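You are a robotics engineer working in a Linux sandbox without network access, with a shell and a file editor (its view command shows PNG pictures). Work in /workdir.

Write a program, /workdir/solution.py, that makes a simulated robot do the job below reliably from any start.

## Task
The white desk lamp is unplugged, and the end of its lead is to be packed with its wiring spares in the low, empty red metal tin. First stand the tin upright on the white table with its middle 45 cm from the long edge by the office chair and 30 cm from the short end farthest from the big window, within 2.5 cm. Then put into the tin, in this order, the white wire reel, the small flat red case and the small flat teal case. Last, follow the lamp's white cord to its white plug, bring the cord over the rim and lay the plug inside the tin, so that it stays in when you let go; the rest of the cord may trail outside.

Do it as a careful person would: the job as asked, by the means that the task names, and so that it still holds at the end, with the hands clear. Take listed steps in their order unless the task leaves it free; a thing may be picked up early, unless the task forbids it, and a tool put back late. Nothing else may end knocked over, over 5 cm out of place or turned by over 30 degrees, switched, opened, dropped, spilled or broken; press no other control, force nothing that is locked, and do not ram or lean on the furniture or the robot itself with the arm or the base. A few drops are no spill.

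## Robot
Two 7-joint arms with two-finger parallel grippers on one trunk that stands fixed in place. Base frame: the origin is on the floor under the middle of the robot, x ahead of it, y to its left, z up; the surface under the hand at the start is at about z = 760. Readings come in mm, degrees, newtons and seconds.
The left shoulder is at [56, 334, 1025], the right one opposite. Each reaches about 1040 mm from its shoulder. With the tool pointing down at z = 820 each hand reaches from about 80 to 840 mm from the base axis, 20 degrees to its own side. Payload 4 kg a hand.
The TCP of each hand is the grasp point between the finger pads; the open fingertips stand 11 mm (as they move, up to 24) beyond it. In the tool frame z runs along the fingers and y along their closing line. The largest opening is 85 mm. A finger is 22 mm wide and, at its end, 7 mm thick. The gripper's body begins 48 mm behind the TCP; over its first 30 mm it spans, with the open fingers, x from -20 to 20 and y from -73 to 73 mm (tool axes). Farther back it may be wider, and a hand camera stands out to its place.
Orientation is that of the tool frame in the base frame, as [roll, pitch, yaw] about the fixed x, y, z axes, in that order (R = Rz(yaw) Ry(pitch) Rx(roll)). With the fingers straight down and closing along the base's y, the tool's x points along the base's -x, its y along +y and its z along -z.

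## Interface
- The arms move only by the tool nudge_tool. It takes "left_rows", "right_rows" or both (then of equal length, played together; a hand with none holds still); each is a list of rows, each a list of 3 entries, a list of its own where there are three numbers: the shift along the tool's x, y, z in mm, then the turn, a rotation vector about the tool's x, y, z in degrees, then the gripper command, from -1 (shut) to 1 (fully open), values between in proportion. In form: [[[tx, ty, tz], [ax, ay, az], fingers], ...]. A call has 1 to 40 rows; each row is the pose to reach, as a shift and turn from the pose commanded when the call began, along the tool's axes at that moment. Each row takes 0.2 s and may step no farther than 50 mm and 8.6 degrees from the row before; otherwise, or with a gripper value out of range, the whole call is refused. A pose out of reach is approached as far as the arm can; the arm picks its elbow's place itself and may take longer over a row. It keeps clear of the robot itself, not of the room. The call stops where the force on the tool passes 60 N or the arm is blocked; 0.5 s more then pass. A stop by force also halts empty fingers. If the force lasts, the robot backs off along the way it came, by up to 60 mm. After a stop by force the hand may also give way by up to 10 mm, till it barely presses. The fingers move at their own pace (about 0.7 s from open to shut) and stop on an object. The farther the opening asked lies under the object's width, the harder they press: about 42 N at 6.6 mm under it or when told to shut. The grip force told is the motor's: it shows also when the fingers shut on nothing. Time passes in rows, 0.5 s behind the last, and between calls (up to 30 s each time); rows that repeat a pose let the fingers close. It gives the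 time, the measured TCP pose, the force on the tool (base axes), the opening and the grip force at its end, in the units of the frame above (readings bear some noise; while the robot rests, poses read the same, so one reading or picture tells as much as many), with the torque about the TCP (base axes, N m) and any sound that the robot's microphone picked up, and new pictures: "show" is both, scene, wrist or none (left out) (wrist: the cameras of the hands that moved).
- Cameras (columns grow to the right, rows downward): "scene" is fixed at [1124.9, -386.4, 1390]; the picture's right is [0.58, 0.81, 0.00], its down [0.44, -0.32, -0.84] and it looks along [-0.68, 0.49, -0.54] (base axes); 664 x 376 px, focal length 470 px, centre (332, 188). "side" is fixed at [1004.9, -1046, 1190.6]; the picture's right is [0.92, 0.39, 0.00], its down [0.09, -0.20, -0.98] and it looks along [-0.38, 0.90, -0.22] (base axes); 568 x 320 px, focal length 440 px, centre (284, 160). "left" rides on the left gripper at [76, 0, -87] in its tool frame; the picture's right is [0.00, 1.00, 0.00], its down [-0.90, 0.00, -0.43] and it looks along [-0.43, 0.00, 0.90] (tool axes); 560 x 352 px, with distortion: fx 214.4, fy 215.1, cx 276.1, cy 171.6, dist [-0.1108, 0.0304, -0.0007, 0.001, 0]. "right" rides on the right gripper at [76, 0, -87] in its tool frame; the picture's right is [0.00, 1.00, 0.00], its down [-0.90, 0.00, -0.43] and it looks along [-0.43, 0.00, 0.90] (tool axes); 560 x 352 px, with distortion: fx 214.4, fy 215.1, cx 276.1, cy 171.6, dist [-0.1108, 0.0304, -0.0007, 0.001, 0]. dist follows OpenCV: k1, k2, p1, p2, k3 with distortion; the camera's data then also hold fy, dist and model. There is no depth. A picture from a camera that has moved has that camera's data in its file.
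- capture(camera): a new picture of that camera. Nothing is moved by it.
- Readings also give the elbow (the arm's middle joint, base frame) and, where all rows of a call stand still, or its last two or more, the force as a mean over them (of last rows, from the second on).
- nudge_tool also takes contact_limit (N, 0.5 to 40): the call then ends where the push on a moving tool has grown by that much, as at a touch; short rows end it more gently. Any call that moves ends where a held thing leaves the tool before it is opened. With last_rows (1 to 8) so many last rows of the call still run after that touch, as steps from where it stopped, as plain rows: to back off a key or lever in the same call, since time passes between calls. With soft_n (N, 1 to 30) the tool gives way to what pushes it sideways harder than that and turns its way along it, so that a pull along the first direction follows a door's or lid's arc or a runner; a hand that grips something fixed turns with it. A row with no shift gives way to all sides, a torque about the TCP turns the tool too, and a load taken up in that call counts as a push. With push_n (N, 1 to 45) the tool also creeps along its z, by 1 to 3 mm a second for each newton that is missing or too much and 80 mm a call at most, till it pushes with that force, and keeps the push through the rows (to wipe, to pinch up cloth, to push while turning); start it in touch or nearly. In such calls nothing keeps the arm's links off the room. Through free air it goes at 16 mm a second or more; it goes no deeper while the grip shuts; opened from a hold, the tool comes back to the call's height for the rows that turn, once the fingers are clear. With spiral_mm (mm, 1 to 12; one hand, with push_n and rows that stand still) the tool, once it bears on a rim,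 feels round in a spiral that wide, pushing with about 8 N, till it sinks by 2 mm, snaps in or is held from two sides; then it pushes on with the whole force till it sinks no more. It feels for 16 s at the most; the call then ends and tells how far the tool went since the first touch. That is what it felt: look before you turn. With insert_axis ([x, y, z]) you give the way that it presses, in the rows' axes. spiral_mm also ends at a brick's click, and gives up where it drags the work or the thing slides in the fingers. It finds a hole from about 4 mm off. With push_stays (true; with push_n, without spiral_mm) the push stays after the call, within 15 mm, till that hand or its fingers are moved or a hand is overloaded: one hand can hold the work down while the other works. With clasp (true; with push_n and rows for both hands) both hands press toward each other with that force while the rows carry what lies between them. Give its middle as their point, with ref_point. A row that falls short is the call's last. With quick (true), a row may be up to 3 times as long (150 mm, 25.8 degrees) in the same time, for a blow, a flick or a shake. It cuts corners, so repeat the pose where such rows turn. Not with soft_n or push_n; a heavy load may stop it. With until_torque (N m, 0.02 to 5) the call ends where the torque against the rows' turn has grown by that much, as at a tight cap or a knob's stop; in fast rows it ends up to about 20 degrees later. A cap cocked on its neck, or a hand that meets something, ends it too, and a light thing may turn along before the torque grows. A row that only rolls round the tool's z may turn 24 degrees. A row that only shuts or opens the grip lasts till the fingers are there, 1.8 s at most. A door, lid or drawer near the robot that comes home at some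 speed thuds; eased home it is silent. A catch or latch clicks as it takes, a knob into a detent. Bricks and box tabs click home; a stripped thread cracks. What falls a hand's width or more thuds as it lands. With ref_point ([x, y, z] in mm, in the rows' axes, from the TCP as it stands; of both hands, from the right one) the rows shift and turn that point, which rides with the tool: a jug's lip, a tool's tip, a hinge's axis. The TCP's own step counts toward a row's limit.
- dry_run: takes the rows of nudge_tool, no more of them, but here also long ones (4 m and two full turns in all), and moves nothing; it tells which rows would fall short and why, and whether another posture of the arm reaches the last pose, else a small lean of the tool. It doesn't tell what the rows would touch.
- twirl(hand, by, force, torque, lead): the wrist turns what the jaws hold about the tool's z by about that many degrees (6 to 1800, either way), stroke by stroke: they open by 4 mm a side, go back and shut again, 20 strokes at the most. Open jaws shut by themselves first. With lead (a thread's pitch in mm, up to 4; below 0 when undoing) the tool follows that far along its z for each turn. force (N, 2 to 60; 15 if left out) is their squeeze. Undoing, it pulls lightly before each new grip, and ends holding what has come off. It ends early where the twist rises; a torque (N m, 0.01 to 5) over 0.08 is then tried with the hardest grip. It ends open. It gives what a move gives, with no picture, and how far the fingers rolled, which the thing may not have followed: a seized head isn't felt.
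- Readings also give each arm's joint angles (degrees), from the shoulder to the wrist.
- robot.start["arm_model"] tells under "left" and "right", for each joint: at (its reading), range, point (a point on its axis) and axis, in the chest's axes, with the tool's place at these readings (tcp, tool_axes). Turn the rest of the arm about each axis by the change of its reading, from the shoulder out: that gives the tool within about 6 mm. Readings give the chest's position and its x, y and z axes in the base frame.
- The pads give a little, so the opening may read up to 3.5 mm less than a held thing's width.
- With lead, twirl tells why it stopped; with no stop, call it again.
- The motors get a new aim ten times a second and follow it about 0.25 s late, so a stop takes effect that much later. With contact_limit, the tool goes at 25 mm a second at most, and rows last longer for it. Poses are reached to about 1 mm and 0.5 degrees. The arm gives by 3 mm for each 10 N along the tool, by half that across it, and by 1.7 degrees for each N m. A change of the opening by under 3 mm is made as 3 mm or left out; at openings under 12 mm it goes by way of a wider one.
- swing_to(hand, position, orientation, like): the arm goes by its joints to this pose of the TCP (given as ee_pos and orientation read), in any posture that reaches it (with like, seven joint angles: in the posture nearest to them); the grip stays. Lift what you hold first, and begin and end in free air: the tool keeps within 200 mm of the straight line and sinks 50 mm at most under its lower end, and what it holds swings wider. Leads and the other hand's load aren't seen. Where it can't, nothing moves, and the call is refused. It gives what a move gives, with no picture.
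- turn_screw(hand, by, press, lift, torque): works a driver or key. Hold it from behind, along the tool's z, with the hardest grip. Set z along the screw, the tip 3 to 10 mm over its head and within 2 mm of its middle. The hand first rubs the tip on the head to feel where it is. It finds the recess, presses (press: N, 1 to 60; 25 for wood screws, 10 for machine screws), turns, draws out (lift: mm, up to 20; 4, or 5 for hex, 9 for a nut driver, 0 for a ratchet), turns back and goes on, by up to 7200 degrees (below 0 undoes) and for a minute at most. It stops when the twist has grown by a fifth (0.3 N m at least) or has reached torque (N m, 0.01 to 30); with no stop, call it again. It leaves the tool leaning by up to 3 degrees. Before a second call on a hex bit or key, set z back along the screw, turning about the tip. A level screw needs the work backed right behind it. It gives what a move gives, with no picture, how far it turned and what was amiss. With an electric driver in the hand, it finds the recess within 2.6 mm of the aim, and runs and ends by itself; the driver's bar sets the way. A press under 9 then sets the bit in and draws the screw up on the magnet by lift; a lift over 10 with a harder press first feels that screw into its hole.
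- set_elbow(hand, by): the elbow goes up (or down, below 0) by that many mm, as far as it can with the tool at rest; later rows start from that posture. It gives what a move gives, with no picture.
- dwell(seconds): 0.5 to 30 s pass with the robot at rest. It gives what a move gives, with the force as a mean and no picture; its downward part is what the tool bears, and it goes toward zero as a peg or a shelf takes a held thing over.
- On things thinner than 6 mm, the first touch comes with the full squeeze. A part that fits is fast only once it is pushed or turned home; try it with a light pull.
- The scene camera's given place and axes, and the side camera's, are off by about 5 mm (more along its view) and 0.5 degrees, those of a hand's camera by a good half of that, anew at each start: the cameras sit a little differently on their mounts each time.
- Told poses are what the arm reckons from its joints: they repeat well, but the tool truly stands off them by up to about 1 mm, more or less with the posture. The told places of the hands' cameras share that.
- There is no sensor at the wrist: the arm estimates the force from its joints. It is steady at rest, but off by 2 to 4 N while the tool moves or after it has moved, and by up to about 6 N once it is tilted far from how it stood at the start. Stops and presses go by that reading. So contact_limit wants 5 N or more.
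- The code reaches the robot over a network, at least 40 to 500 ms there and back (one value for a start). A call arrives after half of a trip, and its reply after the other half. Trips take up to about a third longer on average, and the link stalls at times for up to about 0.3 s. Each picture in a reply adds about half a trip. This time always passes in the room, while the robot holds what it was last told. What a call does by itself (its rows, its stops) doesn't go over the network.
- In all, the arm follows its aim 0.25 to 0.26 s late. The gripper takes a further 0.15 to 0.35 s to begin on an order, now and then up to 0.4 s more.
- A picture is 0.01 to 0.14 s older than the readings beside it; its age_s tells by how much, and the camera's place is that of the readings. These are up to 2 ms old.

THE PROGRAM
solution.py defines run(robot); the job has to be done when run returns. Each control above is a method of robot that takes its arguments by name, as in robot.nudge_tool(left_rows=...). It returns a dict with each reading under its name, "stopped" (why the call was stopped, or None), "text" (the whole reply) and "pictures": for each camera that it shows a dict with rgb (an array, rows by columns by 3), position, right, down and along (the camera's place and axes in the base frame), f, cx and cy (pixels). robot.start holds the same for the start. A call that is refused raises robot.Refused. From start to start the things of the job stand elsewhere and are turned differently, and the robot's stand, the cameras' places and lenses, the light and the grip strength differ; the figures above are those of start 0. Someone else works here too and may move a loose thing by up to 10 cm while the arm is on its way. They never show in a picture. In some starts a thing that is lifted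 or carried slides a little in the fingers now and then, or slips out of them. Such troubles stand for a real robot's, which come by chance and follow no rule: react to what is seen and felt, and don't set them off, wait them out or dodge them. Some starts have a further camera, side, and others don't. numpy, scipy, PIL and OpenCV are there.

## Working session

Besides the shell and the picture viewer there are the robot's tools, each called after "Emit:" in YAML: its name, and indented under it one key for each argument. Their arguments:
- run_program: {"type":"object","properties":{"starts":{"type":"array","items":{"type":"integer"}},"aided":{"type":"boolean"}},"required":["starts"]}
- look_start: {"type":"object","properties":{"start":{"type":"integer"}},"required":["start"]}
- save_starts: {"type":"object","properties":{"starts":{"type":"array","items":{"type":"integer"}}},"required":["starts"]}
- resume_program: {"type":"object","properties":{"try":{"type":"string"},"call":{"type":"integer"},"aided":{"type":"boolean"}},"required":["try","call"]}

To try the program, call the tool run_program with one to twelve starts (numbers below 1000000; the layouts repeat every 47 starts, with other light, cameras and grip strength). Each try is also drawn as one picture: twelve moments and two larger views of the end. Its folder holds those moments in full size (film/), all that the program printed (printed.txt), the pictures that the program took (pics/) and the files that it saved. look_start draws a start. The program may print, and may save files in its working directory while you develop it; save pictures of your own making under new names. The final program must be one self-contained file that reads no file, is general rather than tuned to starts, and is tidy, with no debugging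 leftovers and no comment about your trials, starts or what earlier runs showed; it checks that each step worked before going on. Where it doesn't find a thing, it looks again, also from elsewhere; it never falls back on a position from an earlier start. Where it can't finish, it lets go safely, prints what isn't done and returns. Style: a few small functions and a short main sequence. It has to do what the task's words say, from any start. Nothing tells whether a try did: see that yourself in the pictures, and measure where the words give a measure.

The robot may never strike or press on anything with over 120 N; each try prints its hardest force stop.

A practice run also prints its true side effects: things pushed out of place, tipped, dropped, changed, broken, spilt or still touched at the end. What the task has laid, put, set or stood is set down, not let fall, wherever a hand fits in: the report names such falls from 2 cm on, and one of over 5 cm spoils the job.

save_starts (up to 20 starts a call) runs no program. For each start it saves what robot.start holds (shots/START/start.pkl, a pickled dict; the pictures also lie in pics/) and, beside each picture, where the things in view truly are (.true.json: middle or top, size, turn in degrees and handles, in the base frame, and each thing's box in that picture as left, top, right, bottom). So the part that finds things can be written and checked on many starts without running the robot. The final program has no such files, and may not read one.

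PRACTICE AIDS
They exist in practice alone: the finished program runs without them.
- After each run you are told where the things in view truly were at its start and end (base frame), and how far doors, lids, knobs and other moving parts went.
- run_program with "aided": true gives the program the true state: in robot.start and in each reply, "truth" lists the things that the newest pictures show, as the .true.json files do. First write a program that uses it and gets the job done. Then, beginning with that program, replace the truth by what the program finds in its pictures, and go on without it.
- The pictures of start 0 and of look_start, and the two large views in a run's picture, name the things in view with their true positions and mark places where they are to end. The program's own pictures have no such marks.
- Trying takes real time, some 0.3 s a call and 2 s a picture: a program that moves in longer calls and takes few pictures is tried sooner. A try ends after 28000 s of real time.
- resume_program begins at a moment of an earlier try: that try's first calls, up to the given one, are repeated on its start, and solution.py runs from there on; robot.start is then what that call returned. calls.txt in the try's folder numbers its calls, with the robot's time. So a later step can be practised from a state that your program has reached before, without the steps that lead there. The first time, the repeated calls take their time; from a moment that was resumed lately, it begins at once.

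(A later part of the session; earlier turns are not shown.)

```bash
cd /workdir; cat src/h_plug.py src/i_job.py
```

```text
# ---------------------------------------------------------------- handling the plug

def bare_table(bench, view):
    """The view with all blanked that is known not to be the table, the cord or the plug."""
    rows, columns = view.hidden.shape
    pixels = np.stack(np.meshgrid(np.arange(1.5, columns, 4), np.arange(1.5, rows, 4)), -1)
    floor = view.on_plane(pixels, TABLE)
    known = (((floor - bench.table.p) @ bench.table.R)[..., :2].min(-1) < 10) | ((floor - view.eye) @ view.axes[2] < 0)
    for block, height in product(bench.blocks(["plug"]), (0, 20, 40, 60, 80, 100, 140, 180)):
        if height < min(block.pose.p[2] + block.half[2] + 10, view.eye[2]) - TABLE:
            known |= distance_to(block, floor + (view.eye - floor) * height / (view.eye[2] - TABLE)) < 8
    view = copy(view)
    view.hide(cv2.resize(np.uint8(known), (columns, rows), interpolation=cv2.INTER_NEAREST) > 0)
    return view


def likely_plugs(bench, views, centre, radius):
    """The likeliest plugs that lie on the table within the radius of the centre, clear of the other things."""
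    places = bench.table.p + np.array(list(product(range(10, 620, 6), range(150, 960, 6), [0]))) @ bench.table.R.T
    places = places[np.linalg.norm((places - centre)[:, :2], axis=1) < radius]
    places = places[np.linalg.norm(places - bench.spot(*CORD_ROOT), axis=1) > 110]
    places = places[np.min([distance_to(block, places + 20 * UP) for block in bench.blocks(["plug"])], axis=0) > 12]
    return spot_plug([bare_table(bench, view) for view in views], places, 4) if len(places) else []


def inspect_plug(bench, place):
    """Look closely round the place from three sides, and note the plug's pose and its cord if it is there."""
    bench.things["plug"] = upright(place, 0)
    views = [bench.look_at(place, 80, 220)]
    for pose, _ in likely_plugs(bench, views, place, 130)[:1]:
        bench.things["plug"] = pose
        views += [bench.look_at(pose.p, 48, 200, aside) for aside in (45, -35)]
        bench.things["plug"], score = fit_plug(views, pose.p)
        if score > KINDS["plug"].sure:
            bench.cord = cord_points(views, bench.things["plug"])
            return True
    del bench.things["plug"]
    return False


def cord_views(bench, aside=0):
    return [bench.look_at(bench.spot(x, y), down, far, aside) for x, y, down, far in CORD_LOOKOUTS]


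def find_plug(bench):
    """Look over all that the cord can reach, and take the likeliest plug that also holds up from close by."""
    for aside in (0, -25):
        for pose, _ in likely_plugs(bench, cord_views(bench, aside), bench.spot(*CORD_ROOT), CORD_LENGTH)[:2]:
            if inspect_plug(bench, pose.p):
                return


def inspect_tin(bench):
    """Look into the tin from three sides, and note the plug's pose and its cord if it is in it or on it."""
    bench.things.pop("plug", None)
    views = [check_tin(bench)]
    tin = tin_frame(bench)
    views += [bench.look_at(tin.p + 60 * UP, 55, 190, aside) for aside in (55, -55)]
    plug = fit_plug_at_tin(views, tin)
    if plug:
        bench.things["plug"], bench.cord = plug, cord_points(views, plug)


def at_tin(bench, plug):
    return apart(plug.p, bench.where("tin").p) < 55


def fresh_plug(bench):
    """The plug's pose, as seen just before it is handled."""
    plug, bench.tugged = bench.things.get("plug"), True
    if plug and not at_tin(bench, plug):
        inspect_plug(bench, plug.p)
    if bench.layings and ("plug" not in bench.things or at_tin(bench, bench.things["plug"])):
        inspect_tin(bench)
    return bench.where("plug")


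def confirm_plug(bench, view, name, within):
    before = bench.things[name]
    C, R, scores = refine(plug_score([view], before.p), np.tile(before.p, (4, 1)), np.tile(before.R, (4, 1, 1)), 2.0, np.eye(3)[:2], UP[None])
    note("confirm_plug", scores[0], C[0] - before.p)
    if scores[0] < 0.5 * KINDS[name].sure or apart(C[0], before.p) > within:
        raise Trouble("the plug isn't as it was last seen")


def cord_strain(bench, plug, targets):
    """By how many degrees the plug at the targets is turned against its springy cord, which swings about the lamp."""
    root = bench.spot(*CORD_ROOT)
    swing = heading_of(targets.p - root) - heading_of(plug.p - root)
    return angle_between(Pose(None, turn("z", swing) @ plug.R), targets)


def plug_skin():
    """Points spread evenly over the plug's body, its sleeve and its pins."""
    around = np.random.default_rng(0).uniform(-1, 1, (6000, 3)) * (PLUG_HALF + 1)
    core = np.clip(around, PLUG_BEVEL - PLUG_HALF, PLUG_HALF - PLUG_BEVEL)
    body = (core + PLUG_BEVEL * unit(around - core))[np.abs(plug_distance(upright((0, 0, 0), 0), around)) < 1]
    sleeve = [circle(4.4 if x < 35 else 2.3, x, 16)[:, [2, 0, 1]] + 2.5 * UP for x in range(21, 44, 2)]
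    pins = [circle(2, z, 4)[:, :3] + [0, y, 0] for y in (-9.5, 9.5) for z in range(-31, -12, 3)]
    return np.concatenate([body, *sleeve, *pins])


Pinch = namedtuple("Pinch", "middle lines width askews cost")
PINCHES = [Pinch((0, 0, 0), turn("z", [0, 180]), 35.4, range(-32, 33, 8), 0),  # by its sides
           Pinch((0, 0, 0), turn("z", [90, 270]), 39.6, range(-24, 25, 8), 6),  # by its ends
           Pinch((0, 0, 0), turn("x", [90, 270]), 24, range(-24, 25, 12), 4),  # by its faces
           Pinch((35, 0, 2.5), turn("x", range(0, 360, 20)), 8.8, [0], 0)]  # by its sleeve
TIPS = np.array(list(product((-15, -10, -5, 0, 5, 10, 15), [0], (-8, -4, 0, 4, 9))), float)


def under_pads(points, margin):
    """For each place of the fingertips, which of the points (tool axes) the pads sweep over as they shut."""
    return (np.abs(points[:, 0] - TIPS[:, :1]) < 11 + margin) & (points[:, 2] < TIPS[:, 2:] + margin)


def wedging(points):
    """By how much the body (tool axes) is wider beside the pads than between them, so that they may squeeze it out."""
    return np.max([across.max() - (under_pads(points, -2) * across).max(1) for across in (points[:, 1], -points[:, 1])], 0)


def plug_grips(bench):
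    """Grips on the plug, costed by how much of it the pads get and by the cord in their way.

    The jaws may come askew, as they square the plug when they shut, unless they shut nearly along a diagonal."""
    plug, skin = bench.things["plug"], plug_skin()
    solid = plug_distance(upright((0, 0, 0), 0), skin) < 0.5
    for pinch in PINCHES:
        half, askews = pinch.width / 2, np.array(list(product(pinch.askews, repeat=2)))
        body, cord = skin - pinch.middle, (bench.cord - plug.p) @ plug.R - pinch.middle
        for line, rise in product(pinch.lines, range(0, 360, 12)):
            square = line @ turn("y", rise) @ attitude(0, 0)
            across = body @ square[:, 1]
            cover = np.minimum(*(under_pads(body @ square, -2) @ (side * across > half - 1.2).astype(float) for side in (-1, 1)))
            cover *= (under_pads(body @ square, 1) * np.abs(across)).max(1) < half + 1
            holds = [fingers_at(pinch.middle + square @ tip, square, pinch.width) for tip in TIPS]
            entries = square @ turn("XZ", *askews.T)
            shares = np.sort(np.abs(entries[:, :, 1]) / (PLUG_HALF - PLUG_BEVEL))
            awry = shares[:, 1] / shares[:, 2] * askews.any(1)
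            usable = (awry < 0.6) & ((plug.R @ entries)[:, 2, 2] < -0.2) & bench.left.reaches(
                fingers_at(plug.p + plug.R @ pinch.middle, plug.R @ entries, pinch.width))
            for R, askew in zip(entries[usable], (np.hypot(*askews.T) / 6 + 25 * awry ** 2)[usable]):
                spans, aside = (under_pads(body @ R, 1) * np.abs(body @ R[:, 1])).max(1), np.abs(cord @ R[:, 1])
                tangle = under_pads(cord @ R, 4) @ ((aside > max(half - 4, 7)) & (aside < half + 50)).astype(float)
                costs = pinch.cost + askew + 240 / (cover + 2) + 2 * np.maximum(spans - half - 8, 0) + np.minimum(tangle / 2, 30)
                costs += 3 * (askew > 0) * np.maximum(wedging(body[solid] @ R) - 2.5, 0)
                for index, play in product(np.nonzero(costs < 60)[0], (10, 22)):
                    entry = fingers_at(pinch.middle + R @ TIPS[index], R, pinch.width)
                    opening = min(6 * round((2 * spans[index] + play) / 6), 84)
                    yield Grip(entry, holds[index], opening, pinch.width, costs[index] + (22 - play) / 2)


def plug_spots(bench, plug):
    """Poses in which the plug lies handy, with its cord at ease and off the goal."""
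    root = bench.spot(*CORD_ROOT)
    others = [pose.p for name, pose in bench.things.items() if name != "plug"] + [bench.goal]
    lead, targets = np.clip(apart(plug.p, root) + 15, 310, 320 if bench.berths else 430), []
    for angle, swing in product(range(185, 222, 4), range(-180, 180, 12)):
        place = root + bench.table.R @ turn("z", angle)[:, 0] * lead
        gap = min(apart(place, other) for other in others)
        target = Pose(np.r_[place[:2], min(plug.p[2], TABLE + 32)], turn("z", swing) @ plug.R)
        if gap > 110:
            targets.append((target, max(190 - gap, 0) / 5 + apart(place, SHOULDER["left"]) / 15 + cord_strain(bench, plug, target) / 8))
    return targets


def fetch_plug(bench):
    """Bring the plug into the open, beside the goal."""
    grips = [grip._replace(hold=grip.entry) for grip in plug_grips(bench)]
    plan = plan_move(bench, "plug", grips, plug_spots(bench, bench.things["plug"]), [bench.left])
    if plan is None:
        raise Trouble("the hand can't get at the plug")
    take(bench, "plug", plan)
    set_down(bench, plan.arm, plan.target)


# ---------------------------------------------------------------- the steps of the job

TRIES = 8
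# For each spare: the height on which it comes to lie, and how far it can lie towards the tin's far wall.
STACK = {"reel": (4, 14), "red case": (24, 14.5), "teal case": (38, 17)}
GAP = -22.0  # the middle of the gap that the stack leaves for the plug
LOWEST = 17  # with a spare held lower than this, the knuckles would wedge in the tin's rim


def survey(bench):
    """Take up the working posture, find the table and the things, and measure the table anew from all the views."""
    bench.right.swing_home()
    bench.left.swing_home()
    for heading in (0, -30, 30, 0):
        bench.table = find_table(bench.views)
        if bench.table:
            break
        bench.left.move(Pose(bench.left.home.p, attitude(heading, 15)))
        bench.views.append(bench.left.look())
    else:
        raise Trouble("the table's corner is not to be seen")
    views = bench.search(["tin", *SPARES])
    along_cord = cord_views(bench)
    bench.table, bench.surveyed = find_table(bench.views + views + along_cord), True
    for pose, score in likely_plugs(bench, along_cord, bench.spot(*CORD_ROOT), CORD_LENGTH)[:1]:
        note("survey plug", (pose.p - bench.table.p) @ bench.table.R, score * 100)
        if score > 0.8 * KINDS["plug"].sure:
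            bench.things["plug"] = pose


def goal_is_bare(bench):
    """Whether neither the plug nor its cord shows where the tin is to stand."""
    view = bench.look_at(bench.goal, 70, 280)
    if apart(bench.where("tin").p, bench.goal) < 170:
        bench.notice(view, "tin")
    rings = np.concatenate([circle(radius, 2, 90) for radius in range(2, 72, 2)])[:, :3] + bench.goal
    hull = view.hull(bench.things["tin"].p + np.r_[circle(60, 60, 16), circle(52, 0, 16)][:, :3])
    rings = rings[[cv2.pointPolygonTest(hull, pixel, False) < 0 for pixel in view.project(rings).tolist()]]
    ridges = sample(cv2.GaussianBlur(view.grey - cordless(view, bench.goal), (0, 0), 0.8), view.project(rings))
    note("bare", np.sort(np.nan_to_num(ridges))[-10:-9] * 100, np.nanmedian(ridges) * 100)
    return (ridges > 0.045).sum() < 10


def clear_goal(bench):
    """Move the spares, the plug and its cord off the place where the tin is to stand."""
    for name in SPARES:
        if name in bench.things and apart(bench.things[name].p, bench.goal) < 95:
            fetch_near(bench, name)
    for _ in range(2):
        if apart(bench.where("plug").p, bench.goal) > 150 and goal_is_bare(bench):
            break
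        fresh_plug(bench)
        fetch_plug(bench)


def stand_tin(bench):
    """Stand the tin on the goal, without turning it if anything is in it, and check where it stands."""
    if apart(bench.where("tin").p, bench.goal) < 12:
        check_tin(bench)
        return
    if not bench.layings:
        clear_goal(bench)
    grips, yaws = (tin_grips(20, 50), [0]) if bench.packed else (tin_grips(34, 36), range(0, 360, 15))
    riders = []
    if "plug" in bench.things and at_tin(bench, bench.things["plug"]):
        plug = bench.things.pop("plug")
        riders = [block_of("plug", plug), Block(upright(plug.p + 34 * plug.R[:, 0], 0), np.full(3, 9), 9)]
        bench.packed, bench.mendings = list(SPARES), bench.mendings + 1
    blocks = bench.blocks(["tin"]) + riders, bench.blocks(["tin"])
    plan = plan_move(bench, "tin", grips, [(upright(bench.goal, yaw), 0) for yaw in yaws], [bench.left], blocks)
    if plan is None:
        raise Trouble("the hand can't get at the tin")
    take(bench, "tin", plan)
    set_down(bench, plan.arm, plan.target)
    bench.things["tin"] = upright(bench.goal, 0)
    check_tin(bench)


def shows_in_tin(bench, view, name):
    """Whether the spare's colour shows on top of the stack."""
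    floor, offset = STACK[name]
    top = compose(tin_frame(bench), upright((offset, 0, floor + 2 * KINDS[name].half[2]), 0)).p
    values = sample(view.maps[KINDS[name].tone], view.project(top + np.r_[circle(11, 0, 16), circle(16, 0, 16)][:, :3]))
    note("shows", name, np.isfinite(values).mean() * 100, (values > 0.15).mean() * 100)
    return (values > 0.15).mean() > 0.35


def pack(bench, name):
    """Lay a spare on the stack by the tin's far wall, which leaves a gap for the plug on the near side."""
    arm, (floor, offset) = bench.left, STACK[name]

    def in_tin(x, height):
        return compose(tin_frame(bench), upright((x, 0, height), 0))

    def direct_plan():
        yaws = range(0, 360, 15) if name == "reel" else (0, 180)
        targets = [(compose(in_tin(offset, floor), upright((0, 0, 0), yaw)), 0) for yaw in yaws]
        blocks = bench.blocks([name]), bench.blocks([name, "tin"])
        tilts = [tilt for tilt in range(11, 35) if arm.reaches(
            compose(in_tin(offset, 85), fingers_at((-7, 0, 6), attitude(0, tilt), 50)))]
        plans = (plan_move(bench, name, spare_grips(name, [tilt]), targets, [arm], blocks) for tilt in tilts[:13:4] or [35])
        return next(filter(None, plans), None)

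    if name not in bench.things and shows_in_tin(bench, check_tin(bench), name):
        bench.packed.append(name)
        return
    plan = direct_plan()
    if plan is None:
        fetch_near(bench, name)
        plan = direct_plan()
    if plan is None:
        raise Trouble(f"the left hand can't get at the {name}")
    take(bench, name, plan)
    hold = compose(upright((0, 0, 0), -heading_of(plan.grip.hold.R[:, 0])), plan.grip.hold)
    bench.travel(arm, compose(in_tin(10, 80), hold))
    bench.confirm(arm.look(), "tin", 12)
    arm.move(compose(in_tin(10, 70), hold))
    way = [(11, 58), (offset, floor + 14), (offset, max(floor + 1.5, LOWEST))]
    short = arm.feel(*[compose(in_tin(x, height), hold) for x, height in way])
    note("short", short)
    if short > 15:
        arm.move(compose(in_tin(10, 85), hold), step=10)
        raise Trouble(f"the {name} doesn't go down into the tin")
    if short > 1.5:
        arm.move(shifted(arm.pose, 1.5 * UP))
    let_go(arm, 4.5)
    if not shows_in_tin(bench, check_tin(bench), name):
        raise Trouble(f"the {name} doesn't show in the tin")
    bench.packed.append(name)


def berth_heights(R):
    """How high the plug's middle comes to lie in the gap beside the stack, for each way it is turned in the tin."""
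    x, y, z = np.moveaxis(plug_skin()[::4] @ R.transpose(0, 2, 1) + [GAP, 0, 0], -1, 0)
    wall, stack = np.clip((np.hypot(x, y) - 38) / 0.115, 20, 60), np.clip(52 + 8 * (x + 3), 20, 52)
    return (np.maximum(wall, stack) - z).max(1)


def plug_berths(bench, plug):
    """Poses in which to let the plug go in the gap, costed by how high it stays and by how its cord is strained and pulled."""
    R = turn("ZYX", *np.array(list(product(range(0, 360, 15), range(0, -91, -15), range(0, 360, 15)))).T)
    heights, R = np.maximum(berth_heights(R), [[56], [64]]).ravel(), np.tile(R, (2, 1, 1))
    berths = compose(tin_frame(bench), Pose((heights[:, None] + 3) * UP + [GAP, 0, 0], R))
    costs = (1.5 + bench.layings) * (plug_middle(berths)[:, 2] - TABLE - 49) + cord_strain(bench, plug, berths) / 6
    costs += np.maximum(bench.lead(berths) - 375, 0) / 2.5 + 6 * (berths.R[:, 2, 0] < 0.1)
    costs += sum(np.maximum(60 - angle_between(tried, berths), 0) / 3 for tried in bench.berths)
    return [(Pose(berths.p[i], berths.R[i]), costs[i]) for i in np.argsort(costs)[:2500]]


def seated(bench):
    """Whether the plug was last seen down in the tin; once it has been laid thrice, it may stand out of it a little."""
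    if "plug" not in bench.things:
        return False
    middle = plug_middle(bench.things["plug"])
    return apart(middle, bench.where("tin").p) < 34 and middle[2] < TABLE + (62 if bench.layings < 3 else 70)


def plan_laying(bench):
    """A grip and a berth for the plug; to take it off the tin, the fingers stay above the rim, so as not to clamp the wall."""
    frame, plug = tin_frame(bench), bench.things["plug"]
    floor, offset = STACK["teal case"]
    tin, others = block_of("tin", frame), bench.blocks(["plug", "tin"])
    here = others + [tin._replace(half=np.array([80, 80, 30]), rounding=80) if at_tin(bench, plug) else tin]
    there = others + [block_of("teal case", compose(frame, upright((offset, 0, floor), 0))), tin._replace(hollow=True)]
    return plan_move(bench, "plug", plug_grips(bench), plug_berths(bench, plug), [bench.left], (here, there))


def lower_plug(bench, plan):
    """Bring the held plug over the rim, lower it into the gap beside the stack and let go."""
    def over_gap(height):
        return compose(Pose(compose(tin_frame(bench), upright((GAP, 0, height), 0)).p, plan.target.R), plan.grip.hold)

    arm, height = plan.arm, berth_heights((tin_frame(bench).R.T @ plan.target.R)[None])[0]
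    bench.berths.append(plan.target)
    bench.travel(arm, over_gap(108))
    bench.confirm(arm.look(), "tin", 25)
    arm.move(over_gap(102))
    short = arm.feel(over_gap(max(height - 4, 48)))
    note("short", short, "predicted", height); arm.look()
    if arm.pose.p[2] > over_gap(80).p[2]:
        arm.move(over_gap(108))
        raise Trouble("the plug doesn't go down into the tin")
    if short > 1.5:
        arm.move(shifted(arm.pose, 1.5 * UP))
    bench.layings += 1
    let_go(arm, 8)


def lay_plug(bench):
    """Lay the plug into the tin, and check that it has stayed down in it."""
    plug = fresh_plug(bench)
    if not seated(bench):
        plan = plan_laying(bench)
        if not at_tin(bench, plug) and (plan is None or (plan.mark < -32 and apart(plug.p, SHOULDER["left"]) > 850)):
            fetch_plug(bench)
            fresh_plug(bench)
            plan = plan_laying(bench)
        if plan is None:
            bench.layings += at_tin(bench, plug)
            raise Trouble("there is no good grip on the plug")
        take(bench, "plug", plan)
        if abs(plan.arm.opening - plan.grip.width) > 6:
            raise Trouble("the plug lies askew in the fingers")
        lower_plug(bench, plan)
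        inspect_tin(bench)
    if not seated(bench):
        raise Trouble("the plug doesn't lie down in the tin")
    bench.packed.append("plug")


def recover(bench):
    """After a mishap: set down what a hand still holds, and draw the hands back."""
    for arm in (bench.left, bench.right):
        if arm.load:
            name = arm.load.name
            held = compose(arm.pose, arm.load.pose)
            below = Pose(np.r_[held.p[:2], TABLE + 22 * (name == "plug")], held.R)
            targets = [(below, 60)] + (plug_spots(bench, below) if name == "plug" else free_spots(bench, name))
            marks = ease(arm, compose(batch(pose for pose, _ in targets), inverse(arm.load.pose)), 60, bench.blocks())
            set_down(bench, arm, targets[(marks - [cost for _, cost in targets]).argmax()][0])
        elif arm.pose.p[2] < TABLE + 70 and arm.pose.R[2, 2] < -0.3:
            arm.move(backed(arm.pose, 55), step=15)
    if bench.surveyed and apart(bench.right.pose.p, bench.right.home.p) > 20:
        bench.travel(bench.right, bench.right.home)


def next_step(bench):
    """The first part of the job that is still to do: its words and its function."""
    if not bench.surveyed:
        return "finding the table and the things", survey
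    if "tin" not in bench.things or apart(bench.things["tin"].p, bench.goal) > (21 if bench.mendings else 14):
        return "standing the tin at its place", stand_tin
    for name in SPARES:
        if name not in bench.packed:
            return f"putting the {name} into the tin", partial(pack, name=name)
    if "plug" not in bench.packed:
        return "laying the plug into the tin", lay_plug
    return None


def withdraw(bench):
    if bench.table:
        bench.travel(bench.left, bench.left.home)


def attempt(robot, bench, words, step):
    """Try a step with empty hands; tells whether it went through."""
    try:
        recover(bench)
        step(bench)
    except (Trouble, robot.Refused) as trouble:
        print(f"Trouble in {words}: {trouble}.")
        note("TROUBLE", trouble)
        return False
    return True


def run(robot):
    bench, tries = Bench(robot), Counter()
    while (step := next_step(bench)) and tries[step[0]] < TRIES:
        tries[step[0]] += 1
        attempt(robot, bench, *step)
    for _ in range(TRIES):
        if attempt(robot, bench, "taking the hands away", withdraw):
            break
    print(f"Not done: {step[0]}, and what follows it." if step else "The tin stands at its place, packed.")
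```

```bash
cd /workdir; cat src/d_arm.py src/e_room.py src/f_bench.py
```

```text
# ---------------------------------------------------------------- the hand's shape and the room it needs

def fingertip(opening):
    """How far the fingertips stand beyond the TCP."""
    return np.sqrt(57.5 ** 2 - (opening / 2 - 5.7) ** 2) - 33.1


def hand_balls(opening):
    """Balls (x, y, z, radius in the tool frame) that fill the fingers, the gripper, its camera and the wrist."""
    tip, half = fingertip(opening), opening / 2
    finger = [(half + out, tip - back, r) for out, back, r in
              [(3.5, 3.5, 3.5), (3.5, 12, 3.5), (4, 21, 4), (5, 30, 5), (9, 39, 6), (17, 45, 7), (25, 51, 7)]]
    finger += [((half + 85) / 2, (tip - 126) / 2, 8), (60, -78, 10)]
    balls = [(side * max(11 - r, 8 * (r > 5)), jaw * y, z, r) for y, z, r in finger for jaw in (-1, 1) for side in (-1, 1)]
    balls += [(0, 0, z, r) for z, r in [(-105, 40), (-140, 44), (-180, 47), (-225, 47), (-270, 47), (-310, 52)]]
    balls += [(0, 20, -70, 21), (0, -20, -70, 21), (82, 0, -100, 28), (-48, 0, -125, 28),
              (55, 20, -180, 35), (55, -20, -180, 35)]
    return np.array(balls, float)


Block = namedtuple("Block", "pose half rounding hollow", defaults=[False])


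def distance_to(block, points):
    """Signed distance of points from an upright block with rounded corners; a hollow one is only its wall."""
    x, y, z = np.moveaxis(np.abs((points - block.pose.p) @ block.pose.R) - block.half, -1, 0)
    x, y = x + block.rounding, y + block.rounding
    side = np.hypot(np.maximum(x, 0), np.maximum(y, 0)) + np.minimum(np.maximum(x, y), 0) - block.rounding
    if block.hollow:
        side = np.abs(side + 2.5) - 2.5
    return np.hypot(np.maximum(side, 0), np.maximum(z, 0)) + np.minimum(np.maximum(side, z), 0)


def clearance(poses, balls, blocks):
    """For each pose, the least gap (up to 30 mm) between the balls and the blocks, and that to the table."""
    points = poses.p[:, None] + balls[:, :3] @ poses.R.transpose(0, 2, 1)
    gaps = np.full(len(points), 30.0)
    for block in blocks:
        near = np.minimum(distance_to(block, backed(poses, 80).p), distance_to(block, backed(poses, 260).p)) < 165
        gaps[near] = np.minimum(gaps[near], (distance_to(block, points[near]) - balls[:, 3]).min(1))
    return gaps, (points[..., 2] - balls[:, 3]).min(1) - TABLE


# ---------------------------------------------------------------- one arm

class Arm:
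    def __init__(self, robot, side):
        self.robot, self.side, self.reading = robot, side, robot.start
        self.home = Pose(np.array([430.0, 260.0, 1080.0] if side == "left" else [340.0, -440.0, 1100.0]), attitude(0, 15))
        self.asked, self.load = 85.0, None
        self.offset, self.trust = np.zeros(3), 0.5

    @property
    def pose(self):
        return Pose(np.array(self.reading[self.side + "_ee_pos"]), turn("xyz", *self.reading[self.side + "_orientation"]))

    @property
    def opening(self):
        return self.reading[self.side + "_grip_width"]

    def holds(self, name):
        return self.load is not None and self.load.name == name

    def bearing(self, point):
        return heading_of(point - SHOULDER[self.side])

    def twist(self, poses):
        return abs(wrap(heading_of(poses.R[..., 0]) - self.bearing(poses.p)))

    def wrist(self, poses):
        """The way from the shoulder to the wrist."""
        return backed(poses, 309.5).p - SHOULDER[self.side]

    def reaches(self, poses):
        far = np.linalg.norm(self.wrist(poses), axis=-1)
        return (far > 275) & (far < 727) & (self.twist(poses) < 140)

    def straightness(self, poses):
        """From 0 to 1, how near the hand comes to lining up with the forearm, where the wrist may flip over."""
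        wrist = self.wrist(poses)
        far, tool = np.linalg.norm(wrist, axis=-1), poses.R[..., 2]
        droop = np.arccos(np.clip((far ** 2 + 314 ** 2 - 421 ** 2) / (628 * far), -1, 1)) - np.arcsin(wrist[..., 2] / far)
        ahead = (tool * unit(wrist * [1, 1, 0])).sum(-1)
        return np.clip((20 - np.degrees(np.arctan2(-tool[..., 2], ahead) - droop)) / 20, 0, 1)

    @property
    def wound(self):
        """Whether the wrist's joints stand so far round that they may run into their stops."""
        return abs(self.reading[self.side + "_joint angles"][4]) > 95

    def view(self, picture):
        """The picture as a view; with the jaws wide open it also serves to check the camera's mount."""
        if self.opening > 84:
            offset, trust = camera_offset(View(picture, self.pose, self.opening), self.opening)
            if trust > self.trust:
                self.offset, self.trust = offset, trust
        return View(picture, self.pose, self.opening, self.offset)

    def look(self):
        return self.view(self.robot.capture(camera=self.side)["pictures"][self.side])

    def play(self, poses, **options):
        start = inverse(self.pose)
        fingers = float(np.clip(self.asked / 42.5 - 1, -1, 1))
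        steps = [compose(start, pose) for pose in poses]
        rows = [[s.p.tolist(), Rotation.from_matrix(s.R).as_rotvec(degrees=True).tolist(), fingers] for s in steps]
        self.reading = self.robot.nudge_tool(**{self.side + "_rows": rows}, show="none", **options)
        if self.load and (self.opening < self.load.least or "left the tool" in (self.reading["stopped"] or "")):
            name, self.load = self.load.name, None
            raise Trouble(f"the {name} left the fingers")
        return self.reading["stopped"]

    def follow(self, goals, step, **options):
        poses = path(self.pose, goals, step, min(step / 2, 7.0))
        for first in range(0, len(poses), 40):
            stopped = self.play(poses[first:first + 40], **options)
            if stopped:
                return stopped
        return None

    def move(self, *goals, step=36.0):
        """Go through the poses on straight lines; slowly with the plug, lest its cord tug at the lamp."""
        stopped = self.follow(goals, 7.0 if self.holds("plug") else step)
        if stopped:
            raise Trouble(f"the {self.side} arm was stopped: {stopped}")

    def feel(self, *goals, limit=7.0):
        """Go slowly and stop at a touch; gives the way that is left, a degree of turn counting as a millimetre."""
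        self.follow(goals, 5.0, contact_limit=limit)
        return np.linalg.norm(goals[-1].p - self.pose.p) + max(angle_between(goals[-1], self.pose) - 3, 0)

    def grip(self, opening):
        self.asked, self.load = opening, None
        self.play([self.pose] * 2)
        return self.opening

    def raise_elbow(self):
        """Bring the elbow back up where it has swung out sideways."""
        if abs(self.reading[self.side + "_joint angles"][2]) > 40 and self.reading[self.side + "_elbow"][2] < 1300:
            self.reading = self.robot.set_elbow(hand=self.side, by=250)

    def swing_home(self):
        """Take up the usual posture: elbow up, camera ahead."""
        turn_in = self.bearing(self.home.p) * (1 if self.side == "right" else -1)
        self.reading = self.robot.swing_to(
            hand=self.side, position=self.home.p.tolist(), like=[turn_in, 10, 0, 90, 0, 60, 0],
            orientation=Rotation.from_matrix(self.home.R).as_euler("xyz", degrees=True).tolist())

# ---------------------------------------------------------------- the table and what stands on it

# In the table's frame x runs along the edge by the chair and y along the short end, from their common corner.
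GOAL = np.array([300.0, 450.0, 0.0])
WORK_AREA = (800, 680)
LOOKOUTS = [(230, 230, 72, 450), (470, 170, 68, 420), (270, 500, 68, 380), (100, 100, 78, 330), (100, 400, 72, 330),
            (620, 120, 62, 300), (520, 380, 60, 330), (300, 60, 72, 300)]  # x, y, how steeply and from how far
CORD_LOOKOUTS = [(240, 760, 62, 330), (320, 430, 68, 360), (130, 470, 70, 330)]
CORD_ROOT, CORD_LENGTH = np.array([480.0, 760.0, 0.0]), 560.0
FURNISHING = {  # middle, half sizes, turn, rounding
    "lamp head": ((500, 570, 298), (192, 24, 14), 0, 0), "lamp arm": ((500, 650, 370), (25, 75, 70), 0, 0),
    "lamp post": ((515, 700, 215), (30, 18, 215), 0, 0), "lamp foot": ((530, 685, 10), (62, 67, 12), 0, 0),
    "speaker": ((106, 912, 54), (40, 40, 54), 10, 10), "spool": ((599, 100, 23), (18, 18, 23), 0, 18),
    "pot": ((660, 880, 95), (165, 125, 97), 0, 30), "stapler": ((720, 700, 20), (100, 60, 20), 0, 0),
    "canvas": ((400, 925, 95), (95, 60, 97), 0, 0), "tall canvas": ((320, 960, 140), (80, 22, 140), 0, 0),
    "wall": ((400, 1100, 240), (900, 110, 600), 0, 0), "cart": ((-200, 800, -60), (180, 250, 200), 0, 0),
    "mat": ((900, 405, -20), (252, 146, 20), 0, 0),
}
TURNED_HEAD = ((527, 547, 298), (192, 24, 14), 20, 0)  # where the lamp's head goes if the cord tugs its foot round


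def table_edges(view):
    """Points in the table's plane where a plain, pale surface ends, with the directions into that surface."""
    rgb = cv2.GaussianBlur(view.picture["rgb"], (0, 0), 1).astype(np.float32)
    low, high = rgb.min(2), rgb.max(2)
    slope = np.stack([cv2.Sobel(low, cv2.CV_32F, 1, 0), cv2.Sobel(low, cv2.CV_32F, 0, 1)], -1)
    free = ~ndimage.binary_dilation(view.hidden, iterations=12)
    plain = free & (high - low < 0.22 * high) & (low > 0.55 * np.percentile(low[free], 90)) & (np.linalg.norm(slope, axis=-1) < 32)
    rows, columns = np.nonzero(free & (cv2.Canny(np.int16(slope[..., 0]), np.int16(slope[..., 1]), 40, 80, L2gradient=True) > 0))
    pixels, inward = np.c_[columns, rows], unit(slope[rows, columns])
    points, further, inside = (view.on_plane(pixels + step, TABLE) for step in (0, inward[:, ::-1] * [-1, 1], inward))
    normals = unit(np.cross(further - points, UP))
    normals *= np.sign(((inside - points) * normals).sum(1, keepdims=True))
    good = np.all([sample(np.float32(plain), pixels + step * inward) > 0.5 for step in (6, 10, 14)], axis=0)
    good &= ((points - view.eye) @ view.axes[2] > 0) & (np.linalg.norm(points - view.eye, axis=1) < 1000)
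    return np.c_[points, normals][good]


def find_table(views):
    """The table's frame, from the two edges that meet at the corner before the robot; None if they don't show."""
    edges = np.concatenate([table_edges(view) for view in views])

    def strongest_line(inward):
        offsets = edges[edges[:, 3:] @ inward > 0.95, :3] @ inward
        votes = ndimage.gaussian_filter1d(np.histogram(offsets, 800, (-200, 600))[0].astype(float), 3)
        return votes.max(), votes.argmax() - 199.5

    frames = [turn("z", yaw) for yaw in np.arange(-75, -15, 0.2)]
    lines = np.array([[strongest_line(R[:, axis]) for axis in (0, 1)] for R in frames])
    best = lines[:, :, 0].prod(1).argmax()
    return Pose(frames[best] @ [*lines[best, :, 1], TABLE], frames[best]) if lines[best, :, 0].min() > 2 else None


# ---------------------------------------------------------------- what is known, and getting about

Load = namedtuple("Load", "name pose least")


def block_of(name, pose):
    kind = KINDS[name]
    middle = [*pose.p[:2], pose.p[2] if name == "plug" else pose.p[2] + kind.half[2]]
    return Block(upright(middle, heading_of(pose.R[:, 0])), np.array(kind.half), kind.rounding)


def room(arm, poses, opening, blocks):
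    """The gap round the hand at each pose; far below zero where the arm can't take the pose."""
    gaps, able = np.full(len(poses.p), -100.0), arm.reaches(poses)
    sideways, below = clearance(Pose(poses.p[able], poses.R[able]), hand_balls(opening), blocks)
    gaps[able] = np.where(below > 0, sideways, -100)
    return gaps


class Bench:
    """The arms, the table, where the things on it were last seen and which ones are in the tin."""

    def __init__(self, robot):
        self.left, self.right = Arm(robot, "left"), Arm(robot, "right")
        self.views = [arm.view(robot.start["pictures"][arm.side]) for arm in (self.left, self.right)]
        self.table, self.surveyed, self.tugged = None, False, False
        self.things, self.lost, self.packed, self.cord = {}, {}, [], np.zeros((0, 3))
        self.layings, self.mendings, self.berths = 0, 0, []

    def spot(self, x, y, z=0.0):
        return self.table.p + self.table.R @ [x, y, z]

    @property
    def goal(self):
        return self.spot(*GOAL)

    def lead(self, plugs):
        """How much cord it takes from the lamp to the plug's sleeve."""
        return np.linalg.norm(plugs.p + 45 * plugs.R[..., 0] - self.spot(*CORD_ROOT), axis=-1)

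    def blocks(self, but=()):
        fixed = [Block(compose(self.table, upright(middle, yaw)), np.array(half), rounding)
                 for middle, half, yaw, rounding in [*FURNISHING.values()] + [TURNED_HEAD] * self.tugged]
        return fixed + [block_of(name, pose) for name, pose in (self.lost | self.things).items() if name not in but]

    def travel(self, arm, goal):
        """Go to the pose by the shortest way that leaves room: straight, over the things or drawn back."""
        def turning_points(pose):
            back = unit((SHOULDER[arm.side] - pose.p) * [1, 1, 0])
            return [shifted(pose, max(TABLE + height - pose.p[2], 0) * UP + far * back)
                    for height, far in [(0, 0), (90, 0), (140, 0), (90, 120), (180, 120), (200, 240)]]

        def lead(poses):
            return self.lead(compose(poses, arm.load.pose)) if arm.holds("plug") else 0

        def cost(way):
            poses = batch(path(start, way, 30, 10))
            gaps, below = clearance(poses, balls, blocks)
            pull = np.maximum(lead(poses) - max(lead(start), lead(goal)) - 10, 0)
            squeeze = np.maximum(30 - np.minimum(gaps, below + 10), 0) ** 2 / 30
            return (1 + 8 * ~arm.reaches(poses) + 3 * arm.straightness(poses) + squeeze + pull).sum()

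        start, balls, blocks = arm.pose, hand_balls(max(arm.asked, arm.opening)), self.blocks()
        if arm.load:
            body = block_of(arm.load.name, upright((0, 0, 0), 0))
            corners = body.pose.p + (body.half - body.half[2]) * list(product((-1, 1), (-1, 1), [0]))
            radius = body.half[2] + 18 * arm.holds("plug")
            balls = np.r_[balls, np.c_[arm.load.pose.p + corners @ arm.load.pose.R.T, [radius] * 4]]
        ways = []
        for first, last in product(turning_points(start), turning_points(goal)):
            middle = (first.p + last.p) / 2
            ways += [[first, last, goal], [first, Pose(middle, attitude(arm.bearing(middle), 25)), last, goal]]
        way = min(ways, key=cost)
        for pose in [pose for pose in way if np.linalg.norm(pose.p - start.p) * np.linalg.norm(pose.p - goal.p) > 1] + [goal]:
            arm.move(pose)
            arm.raise_elbow()

    def unwind(self, arm):
        if arm.wound:
            self.travel(arm, arm.home)
            arm.swing_home()

    def look_at(self, point, down, far, aside=0.0):
        """The left hand's view of the point from about that steeply above, that far off and that much from the side.

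        From afar the point is in the picture's middle; from close by it may be off it, to spare the wrist."""
        arm, close = self.left, far < 250
        changes = np.array(list(product((0, -10, 10, -20, 20, -35, 35, -50, 50), (0, -8, 8, -16, 16, -24, -32), (0, 30, 60, 100),
                                        (0, 0.5, 1) if close else [0], range(0, 61, 10) if close else [0])))
        swing, dip, further, straighten, lower = changes.T
        swing, slope = aside + swing, down + dip
        eyes = point - (far + further)[:, None] * turn("ZY", arm.bearing(point) + swing, slope)[..., 0]
        R = attitude(arm.bearing(point) + swing * (1 - straighten), 115.5 - slope - lower)
        poses = Pose(eyes - R @ CAMERA, R)
        up, across, ahead = (unit(point - eyes)[:, None] @ R @ turn("y", -25.5))[:, 0].T
        askance = np.maximum(np.maximum(np.abs(across) / 0.75, np.abs(up - 0.22 * ahead) / 0.3) - ahead, 0)
        blocks = [block for block in self.blocks() if distance_to(block, point) > 15]
        free = np.min([distance_to(block, np.linspace(point, eyes, 20)).min(0) for block in blocks], axis=0)
        costs = np.abs(changes) @ [1, 1.2, 0.25, 2, 0.1] + 300 * askance + 2 * np.maximum(28 - free, 0)
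        costs += 10 * np.maximum(25 - room(arm, poses, 85, self.blocks()), 0) + 30 * close * arm.straightness(poses)
        arm.asked = arm.asked if arm.load else 85
        self.travel(arm, Pose(poses.p[costs.argmin()], poses.R[costs.argmin()]))
        return arm.look()

    def image_for(self, view, name):
        tone = KINDS[name].tone
        if name == "tin" or "tin" not in self.things:
            return view.maps[tone]
        return view.without(tone, self.things["tin"].p + np.r_[circle(55, 60, 16), circle(46, 0, 16)][:, :3])

    def notice(self, view, name):
        """Look for the thing all over the table in the view, and note its pose if it is there."""
        kind, image = KINDS[name], self.image_for(view, name)
        places = spots(view, image, kind.spot, 2 * kind.half[2], self.table, WORK_AREA, 8 if name == "reel" else 3)
        pose, score = fit(view, image, name, places) if len(places) else (None, 0)
        if score > kind.sure:
            self.things[name] = pose
        return score > kind.sure

    def confirm(self, view, name, within):
        """Check that the thing still lies as it was last seen, and note its pose more exactly."""
        def unmoved(pose, limit):
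            return apart(pose.p, before.p) < limit and not ("case" in name and angle_between(before, pose) > 20)

        before = self.lost[name] = self.things.pop(name)
        pose, score = fit(view, self.image_for(view, name), name, before.p[None], 4.0)
        if score > 0.8 * KINDS[name].sure and unmoved(pose, min(within, 12)):
            self.things[name] = pose
        elif not (self.notice(view, name) and unmoved(self.things[name], within)):
            raise Trouble(f"the {name} isn't as it was last seen")

    def search(self, names):
        """Look over the table from one place after another till all the things are found; gives the views."""
        views = []
        for x, y, down, far in LOOKOUTS:
            missing = [name for name in names if name not in self.things]
            if not missing:
                break
            views.append(self.look_at(self.spot(x, y), down, far))
            for name in missing:
                self.notice(views[-1], name)
        return views

    def where(self, name):
        if name not in self.things:
            find_plug(self) if name == "plug" else self.search([name])
        if name not in self.things:
            raise Trouble(f"the {name} is not to be seen")
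        return self.things[name]
```

```bash
cd /workdir; cat src/g_handle.py src/a_head.py; ls runs | tail -15; ls runs/036_start195 | head; cat dev/pics.py dev/show.py
```

```text
# ---------------------------------------------------------------- choosing a grip, taking and setting down

# Both poses are the tool's in the thing's frame: as the jaws come round it, and once they have squared it.
Grip = namedtuple("Grip", "entry hold opening width cost")
Plan = namedtuple("Plan", "arm grip target mark")


def fingers_at(tip, R, width):
    return backed(Pose(np.array(tip, float), R), fingertip(width))


def tin_grips(opening, height):
    """The tin is taken by its wall, on the hand's right or left, the fingertips reaching down to that height."""
    for heading, tilt, side in product(range(0, 360, 15), (15, 22, 30, 38), (-1, 1)):
        tip = (0, (41 + height / 9) * side, height)
        hold = compose(upright((0, 0, 0), heading), fingers_at(tip, attitude(0, tilt, -9 * side), 2))
        yield Grip(hold, hold, opening, 6, 0)


def spare_grips(name, tilts, either_way=False):
    """The reel is taken from any side, a case by its ends or, if either way will do, also by its sides."""
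    headings = range(0, 360, 15) if name == "reel" else range(0, 360, 90 if either_way else 180)
    for heading, tilt, play in product(headings, tilts, (22, 12)):
        width = 38 if "case" in name and heading % 180 else KINDS[name].width
        ahead = min(tilt / 4 - (6 if name == "reel" else 10), 0)
        tip = (ahead, 0, 13 if name == "reel" else max(6.5, 2.5 + 11 * np.sin(np.radians(tilt))))
        hold = compose(upright((0, 0, 0), heading), fingers_at(tip, attitude(0, tilt), width))
        yield Grip(hold, hold, width + play, width, 12 - play / 2)


def ease(arm, poses, opening, blocks):
    """How well the hand can come to the poses: by the room round it, an easy wrist and a steep tool, camera on top."""
    gaps = np.minimum(room(arm, poses, opening, blocks), room(arm, backed(poses, 50), opening, blocks))
    rise, lean, pitch = np.degrees(np.arcsin(0.999 * poses.R[:, 2].T))
    strain = arm.twist(poses) / 30 + 3 * arm.straightness(poses) + (90 + pitch) / 8 + np.maximum(pitch + 40, 0) / 2
    strain += np.abs(lean) / 5 + np.maximum(-10 - rise, 0) / 2
    return np.where(gaps > -2, np.minimum(gaps, 15) - strain, -np.inf)


def plan_move(bench, name, grips, targets, arms, blocks=None):
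    """The best arm, grip and target (from pairs of a pose and its cost), or None if none will do.

    The hand has to keep clear of the other things, or of the blocks given for the thing's place and for the target."""
    thing, grips, picks = bench.where(name), list(grips), []
    here, there = blocks or [bench.blocks([name])] * 2
    for arm, opening in product(arms, {grip.opening for grip in grips} if targets else []):
        alike = [grip for grip in grips if grip.opening == opening]
        marks = ease(arm, compose(thing, batch(grip.entry for grip in alike)), opening, here)
        picks += [(mark - grip.cost - 6 * (arm is bench.right), arm, grip) for mark, grip in zip(marks, alike) if mark > -np.inf]
    plan, tried = None, set()
    places, costs = (batch(pose for pose, _ in targets), np.array([cost for _, cost in targets])) if picks else (None, None)
    for mark, arm, grip in sorted(picks, key=lambda pick: -pick[0]):
        if (arm, id(grip.hold)) in tried or (plan and mark + 15 - costs.min() < plan.mark):
            continue
        tried.add((arm, id(grip.hold)))
        marks = mark + ease(arm, compose(places, grip.hold), grip.width + 10, there) - costs
        if marks.max() > (plan.mark if plan else -np.inf):
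            plan = Plan(arm, grip, targets[marks.argmax()][0], marks.max())
    return plan


def take(bench, name, plan):
    """Grip the thing and lift it, looking at it again before and after the fingers come round it."""
    arm, grip = plan.arm, plan.grip
    check = confirm_plug if name == "plug" else Bench.confirm
    arm.asked = 85
    bench.unwind(arm)
    bench.travel(arm, backed(compose(bench.things[name], grip.entry), 65))
    check(bench, arm.look(), name, 20)
    entry = compose(bench.things[name], grip.entry)
    arm.grip(grip.opening)
    arm.move(backed(entry, 42))
    if arm.feel(entry) > 5:
        raise Trouble(f"the fingers met something at the {name}")
    if name != "plug":
        bench.confirm(arm.look(), name, 7)
    else: arm.look()  # DEV
    width = arm.grip(0)
    if not (width > 2.5 if name == "plug" else abs(width - grip.width) < 5):
        arm.grip(grip.opening)
        raise Trouble(f"the grip on the {name} is {width:.0f} mm wide")
    del bench.things[name]
    bench.lost.pop(name, None)
    arm.load = Load(name, inverse(grip.hold), width / 2 if name == "tin" else width / 3)
    arm.move(shifted(arm.pose, (45 if name == "plug" else 30) * UP), step=10)


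def let_go(arm, play):
    arm.grip(arm.opening + play)
    arm.move(backed(arm.pose, 55), step=10)


def set_down(bench, arm, target):
    """Lower the held thing till the table bears it, and let go."""
    name, pose = arm.load.name, compose(target, inverse(arm.load.pose))
    bench.travel(arm, shifted(pose, 25 * UP))
    arm.feel(shifted(pose, -5 * UP))
    let_go(arm, 18)
    bench.things[name] = target


def free_spots(bench, name):
    """Poses on the near part of the table, clear of the other things and the goal, that suit the left hand."""
    others = [pose.p for other, pose in bench.things.items() if other != name] + [bench.goal]
    places = [bench.spot(x, y) for x, y in product(range(90, 400, 60), range(90, 340, 60))]
    gaps = [min(apart(place, other) for other in others) for place in places]
    return [(upright(place, bench.left.bearing(place) + flip), max(170 - gap, 0) / 10 + apart(place, bench.spot(200, 200)) / 50)
            for place, gap in zip(places, gaps) if gap > 115 for flip in (0, 180)]


def fetch_near(bench, name):
    """Bring a spare, with either hand, to where the left hand can take it well."""
    grips = spare_grips(name, (5, 15, 25, 35, 45), either_way=True)
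    plan = plan_move(bench, name, grips, free_spots(bench, name), [bench.left, bench.right])
    if plan is None:
        raise Trouble(f"no hand can get at the {name}")
    if plan.arm is bench.right:
        bench.travel(bench.left, bench.left.home)
    take(bench, name, plan)
    set_down(bench, plan.arm, plan.target)
    if plan.arm is bench.right:
        bench.travel(bench.right, bench.right.home)


def tin_frame(bench):
    """The tin's place, with x towards the wall by which the spares are stacked."""
    return upright(bench.where("tin").p, bench.left.bearing(bench.goal) - 35)


def check_tin(bench):
    """Look into the tin from above and note where it stands; gives the view."""
    view = bench.look_at(bench.where("tin").p + 40 * UP, 80, 220)
    bench.confirm(view, "tin", 45)
    return view
"""Stand the red tin at its place, pack the reel and the two cases into it and lay the lamp's plug in."""
from collections import Counter, namedtuple
from copy import copy
from functools import partial
from itertools import product

import cv2
import numpy as np
from scipy import ndimage
from scipy.spatial.transform import Rotation

TABLE = 760.0
UP = np.array([0.0, 0.0, 1.0])
SHOULDER = {"left": np.array([58.0, 334.0, 1025.0]), "right": np.array([58.0, -334.0, 1025.0])}
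CAMERA = np.array([76.0, 0.0, -87.0])
Pose = namedtuple("Pose", "p R")


class Trouble(Exception):
    """A step went wrong; looking again and trying anew may mend it."""


# ---------------------------------------------------------------- geometry

def unit(v):
    return v / (np.linalg.norm(v, axis=-1, keepdims=True) + 1e-9)


def turn(axes, *angles):
    """The rotation by the angles about the axes; arrays of angles give arrays of rotations."""
    angles = np.stack(np.broadcast_arrays(*angles), -1)
    return Rotation.from_euler(axes, angles.reshape(-1, len(axes)), degrees=True).as_matrix().reshape(*angles.shape[:-1], 3, 3)


def wrap(angle):
    return (angle + 180) % 360 - 180


def heading_of(v):
    return np.degrees(np.arctan2(v[..., 1], v[..., 0]))


def apart(a, b):
    return float(np.hypot(a[0] - b[0], a[1] - b[1]))


def attitude(heading, tilt, lean=0.0):
    """The tool pointing down, tilted towards the heading and leant sideways, its camera ahead."""
    return turn("ZXY", heading, lean, 180 - tilt) @ turn("z", 180)


def compose(a, b):
    return Pose(a.p + (a.R @ b.p[..., None])[..., 0], a.R @ b.R)


def inverse(a):
    return Pose(-a.R.T @ a.p, a.R.T)


def shifted(pose, by):
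    return Pose(pose.p + by, pose.R)


def backed(pose, by):
    """The tool's pose drawn back along its fingers."""
    return shifted(pose, -by * pose.R[..., 2])


def upright(place, yaw):
    return Pose(np.array(place, float), turn("z", yaw))


def batch(poses):
    """Many poses as one, with arrays for its parts."""
    return Pose(*map(np.array, zip(*poses)))


def angle_between(a, b):
    return np.degrees(np.arccos(np.clip(((a.R * b.R).sum((-1, -2)) - 1) / 2, -1, 1)))


def between(a, b, step, angle):
    """Poses on the straight way from a to b, the last one being b."""
    spin = Rotation.from_matrix(a.R.T @ b.R).as_rotvec()
    count = int(max(np.linalg.norm(b.p - a.p) / step, np.degrees(np.linalg.norm(spin)) / angle)) + 1
    shares = np.arange(1, count + 1) / count
    turns = Rotation.from_rotvec(shares[:, None] * spin).as_matrix()
    return [Pose(a.p + (b.p - a.p) * s, a.R @ R) for s, R in zip(shares, turns)]


def path(start, goals, step, angle):
    poses = [start]
    for goal in goals:
        poses += between(poses[-1], goal, step, angle)
    return poses[1:]
035_start157
035_start158
035_start159
036_start160
036_start161
036_start162
036_start163
036_start164
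036_start165
036_start166
036_start167
036_start168
036_start169
036_start170
036_start195
calls.txt
film
film.png
log.pkl
notes.txt
pics
printed.txt
solution.py
import pickle,sys,glob
from common import *
L=pickle.load(open(glob.glob('/workdir/runs/'+sys.argv[1])[0]+'/log.pkl','rb'))
ims=[lab(cv2.resize(p['rgb'],(560,int(560*p['rgb'].shape[0]/p['rgb'].shape[1]))) if k!='left' else p['rgb'],f'{n} {k}') for n,w,o in L if n for k,p in o['pictures'].items() if k in sys.argv[3:] or len(sys.argv)<4]
ims=[np.pad(i,[(0,352-len(i)),(0,0),(0,0)]) for i in ims]
sheet(ims,int(sys.argv[2]),'/workdir/tmp/a.png')
import sys,pickle,glob
from common import *
ims=[]
for a in sys.argv[2:]:
    run,ns=a.split(':'); L={n:(w,o) for n,w,o in pickle.load(open(glob.glob(f'/workdir/runs/{run}')[0]+'/log.pkl','rb'))}
    for n in ns.split(','):
        n=list(L)[int(n)] if int(n)<0 else int(n)
        for k,p in L[n][1]['pictures'].items():
            ims.append(lab(p['rgb'],f'{run[-7:]} {n} {k}'))
sheet(ims,int(sys.argv[1]),'/workdir/tmp/a.png')
```

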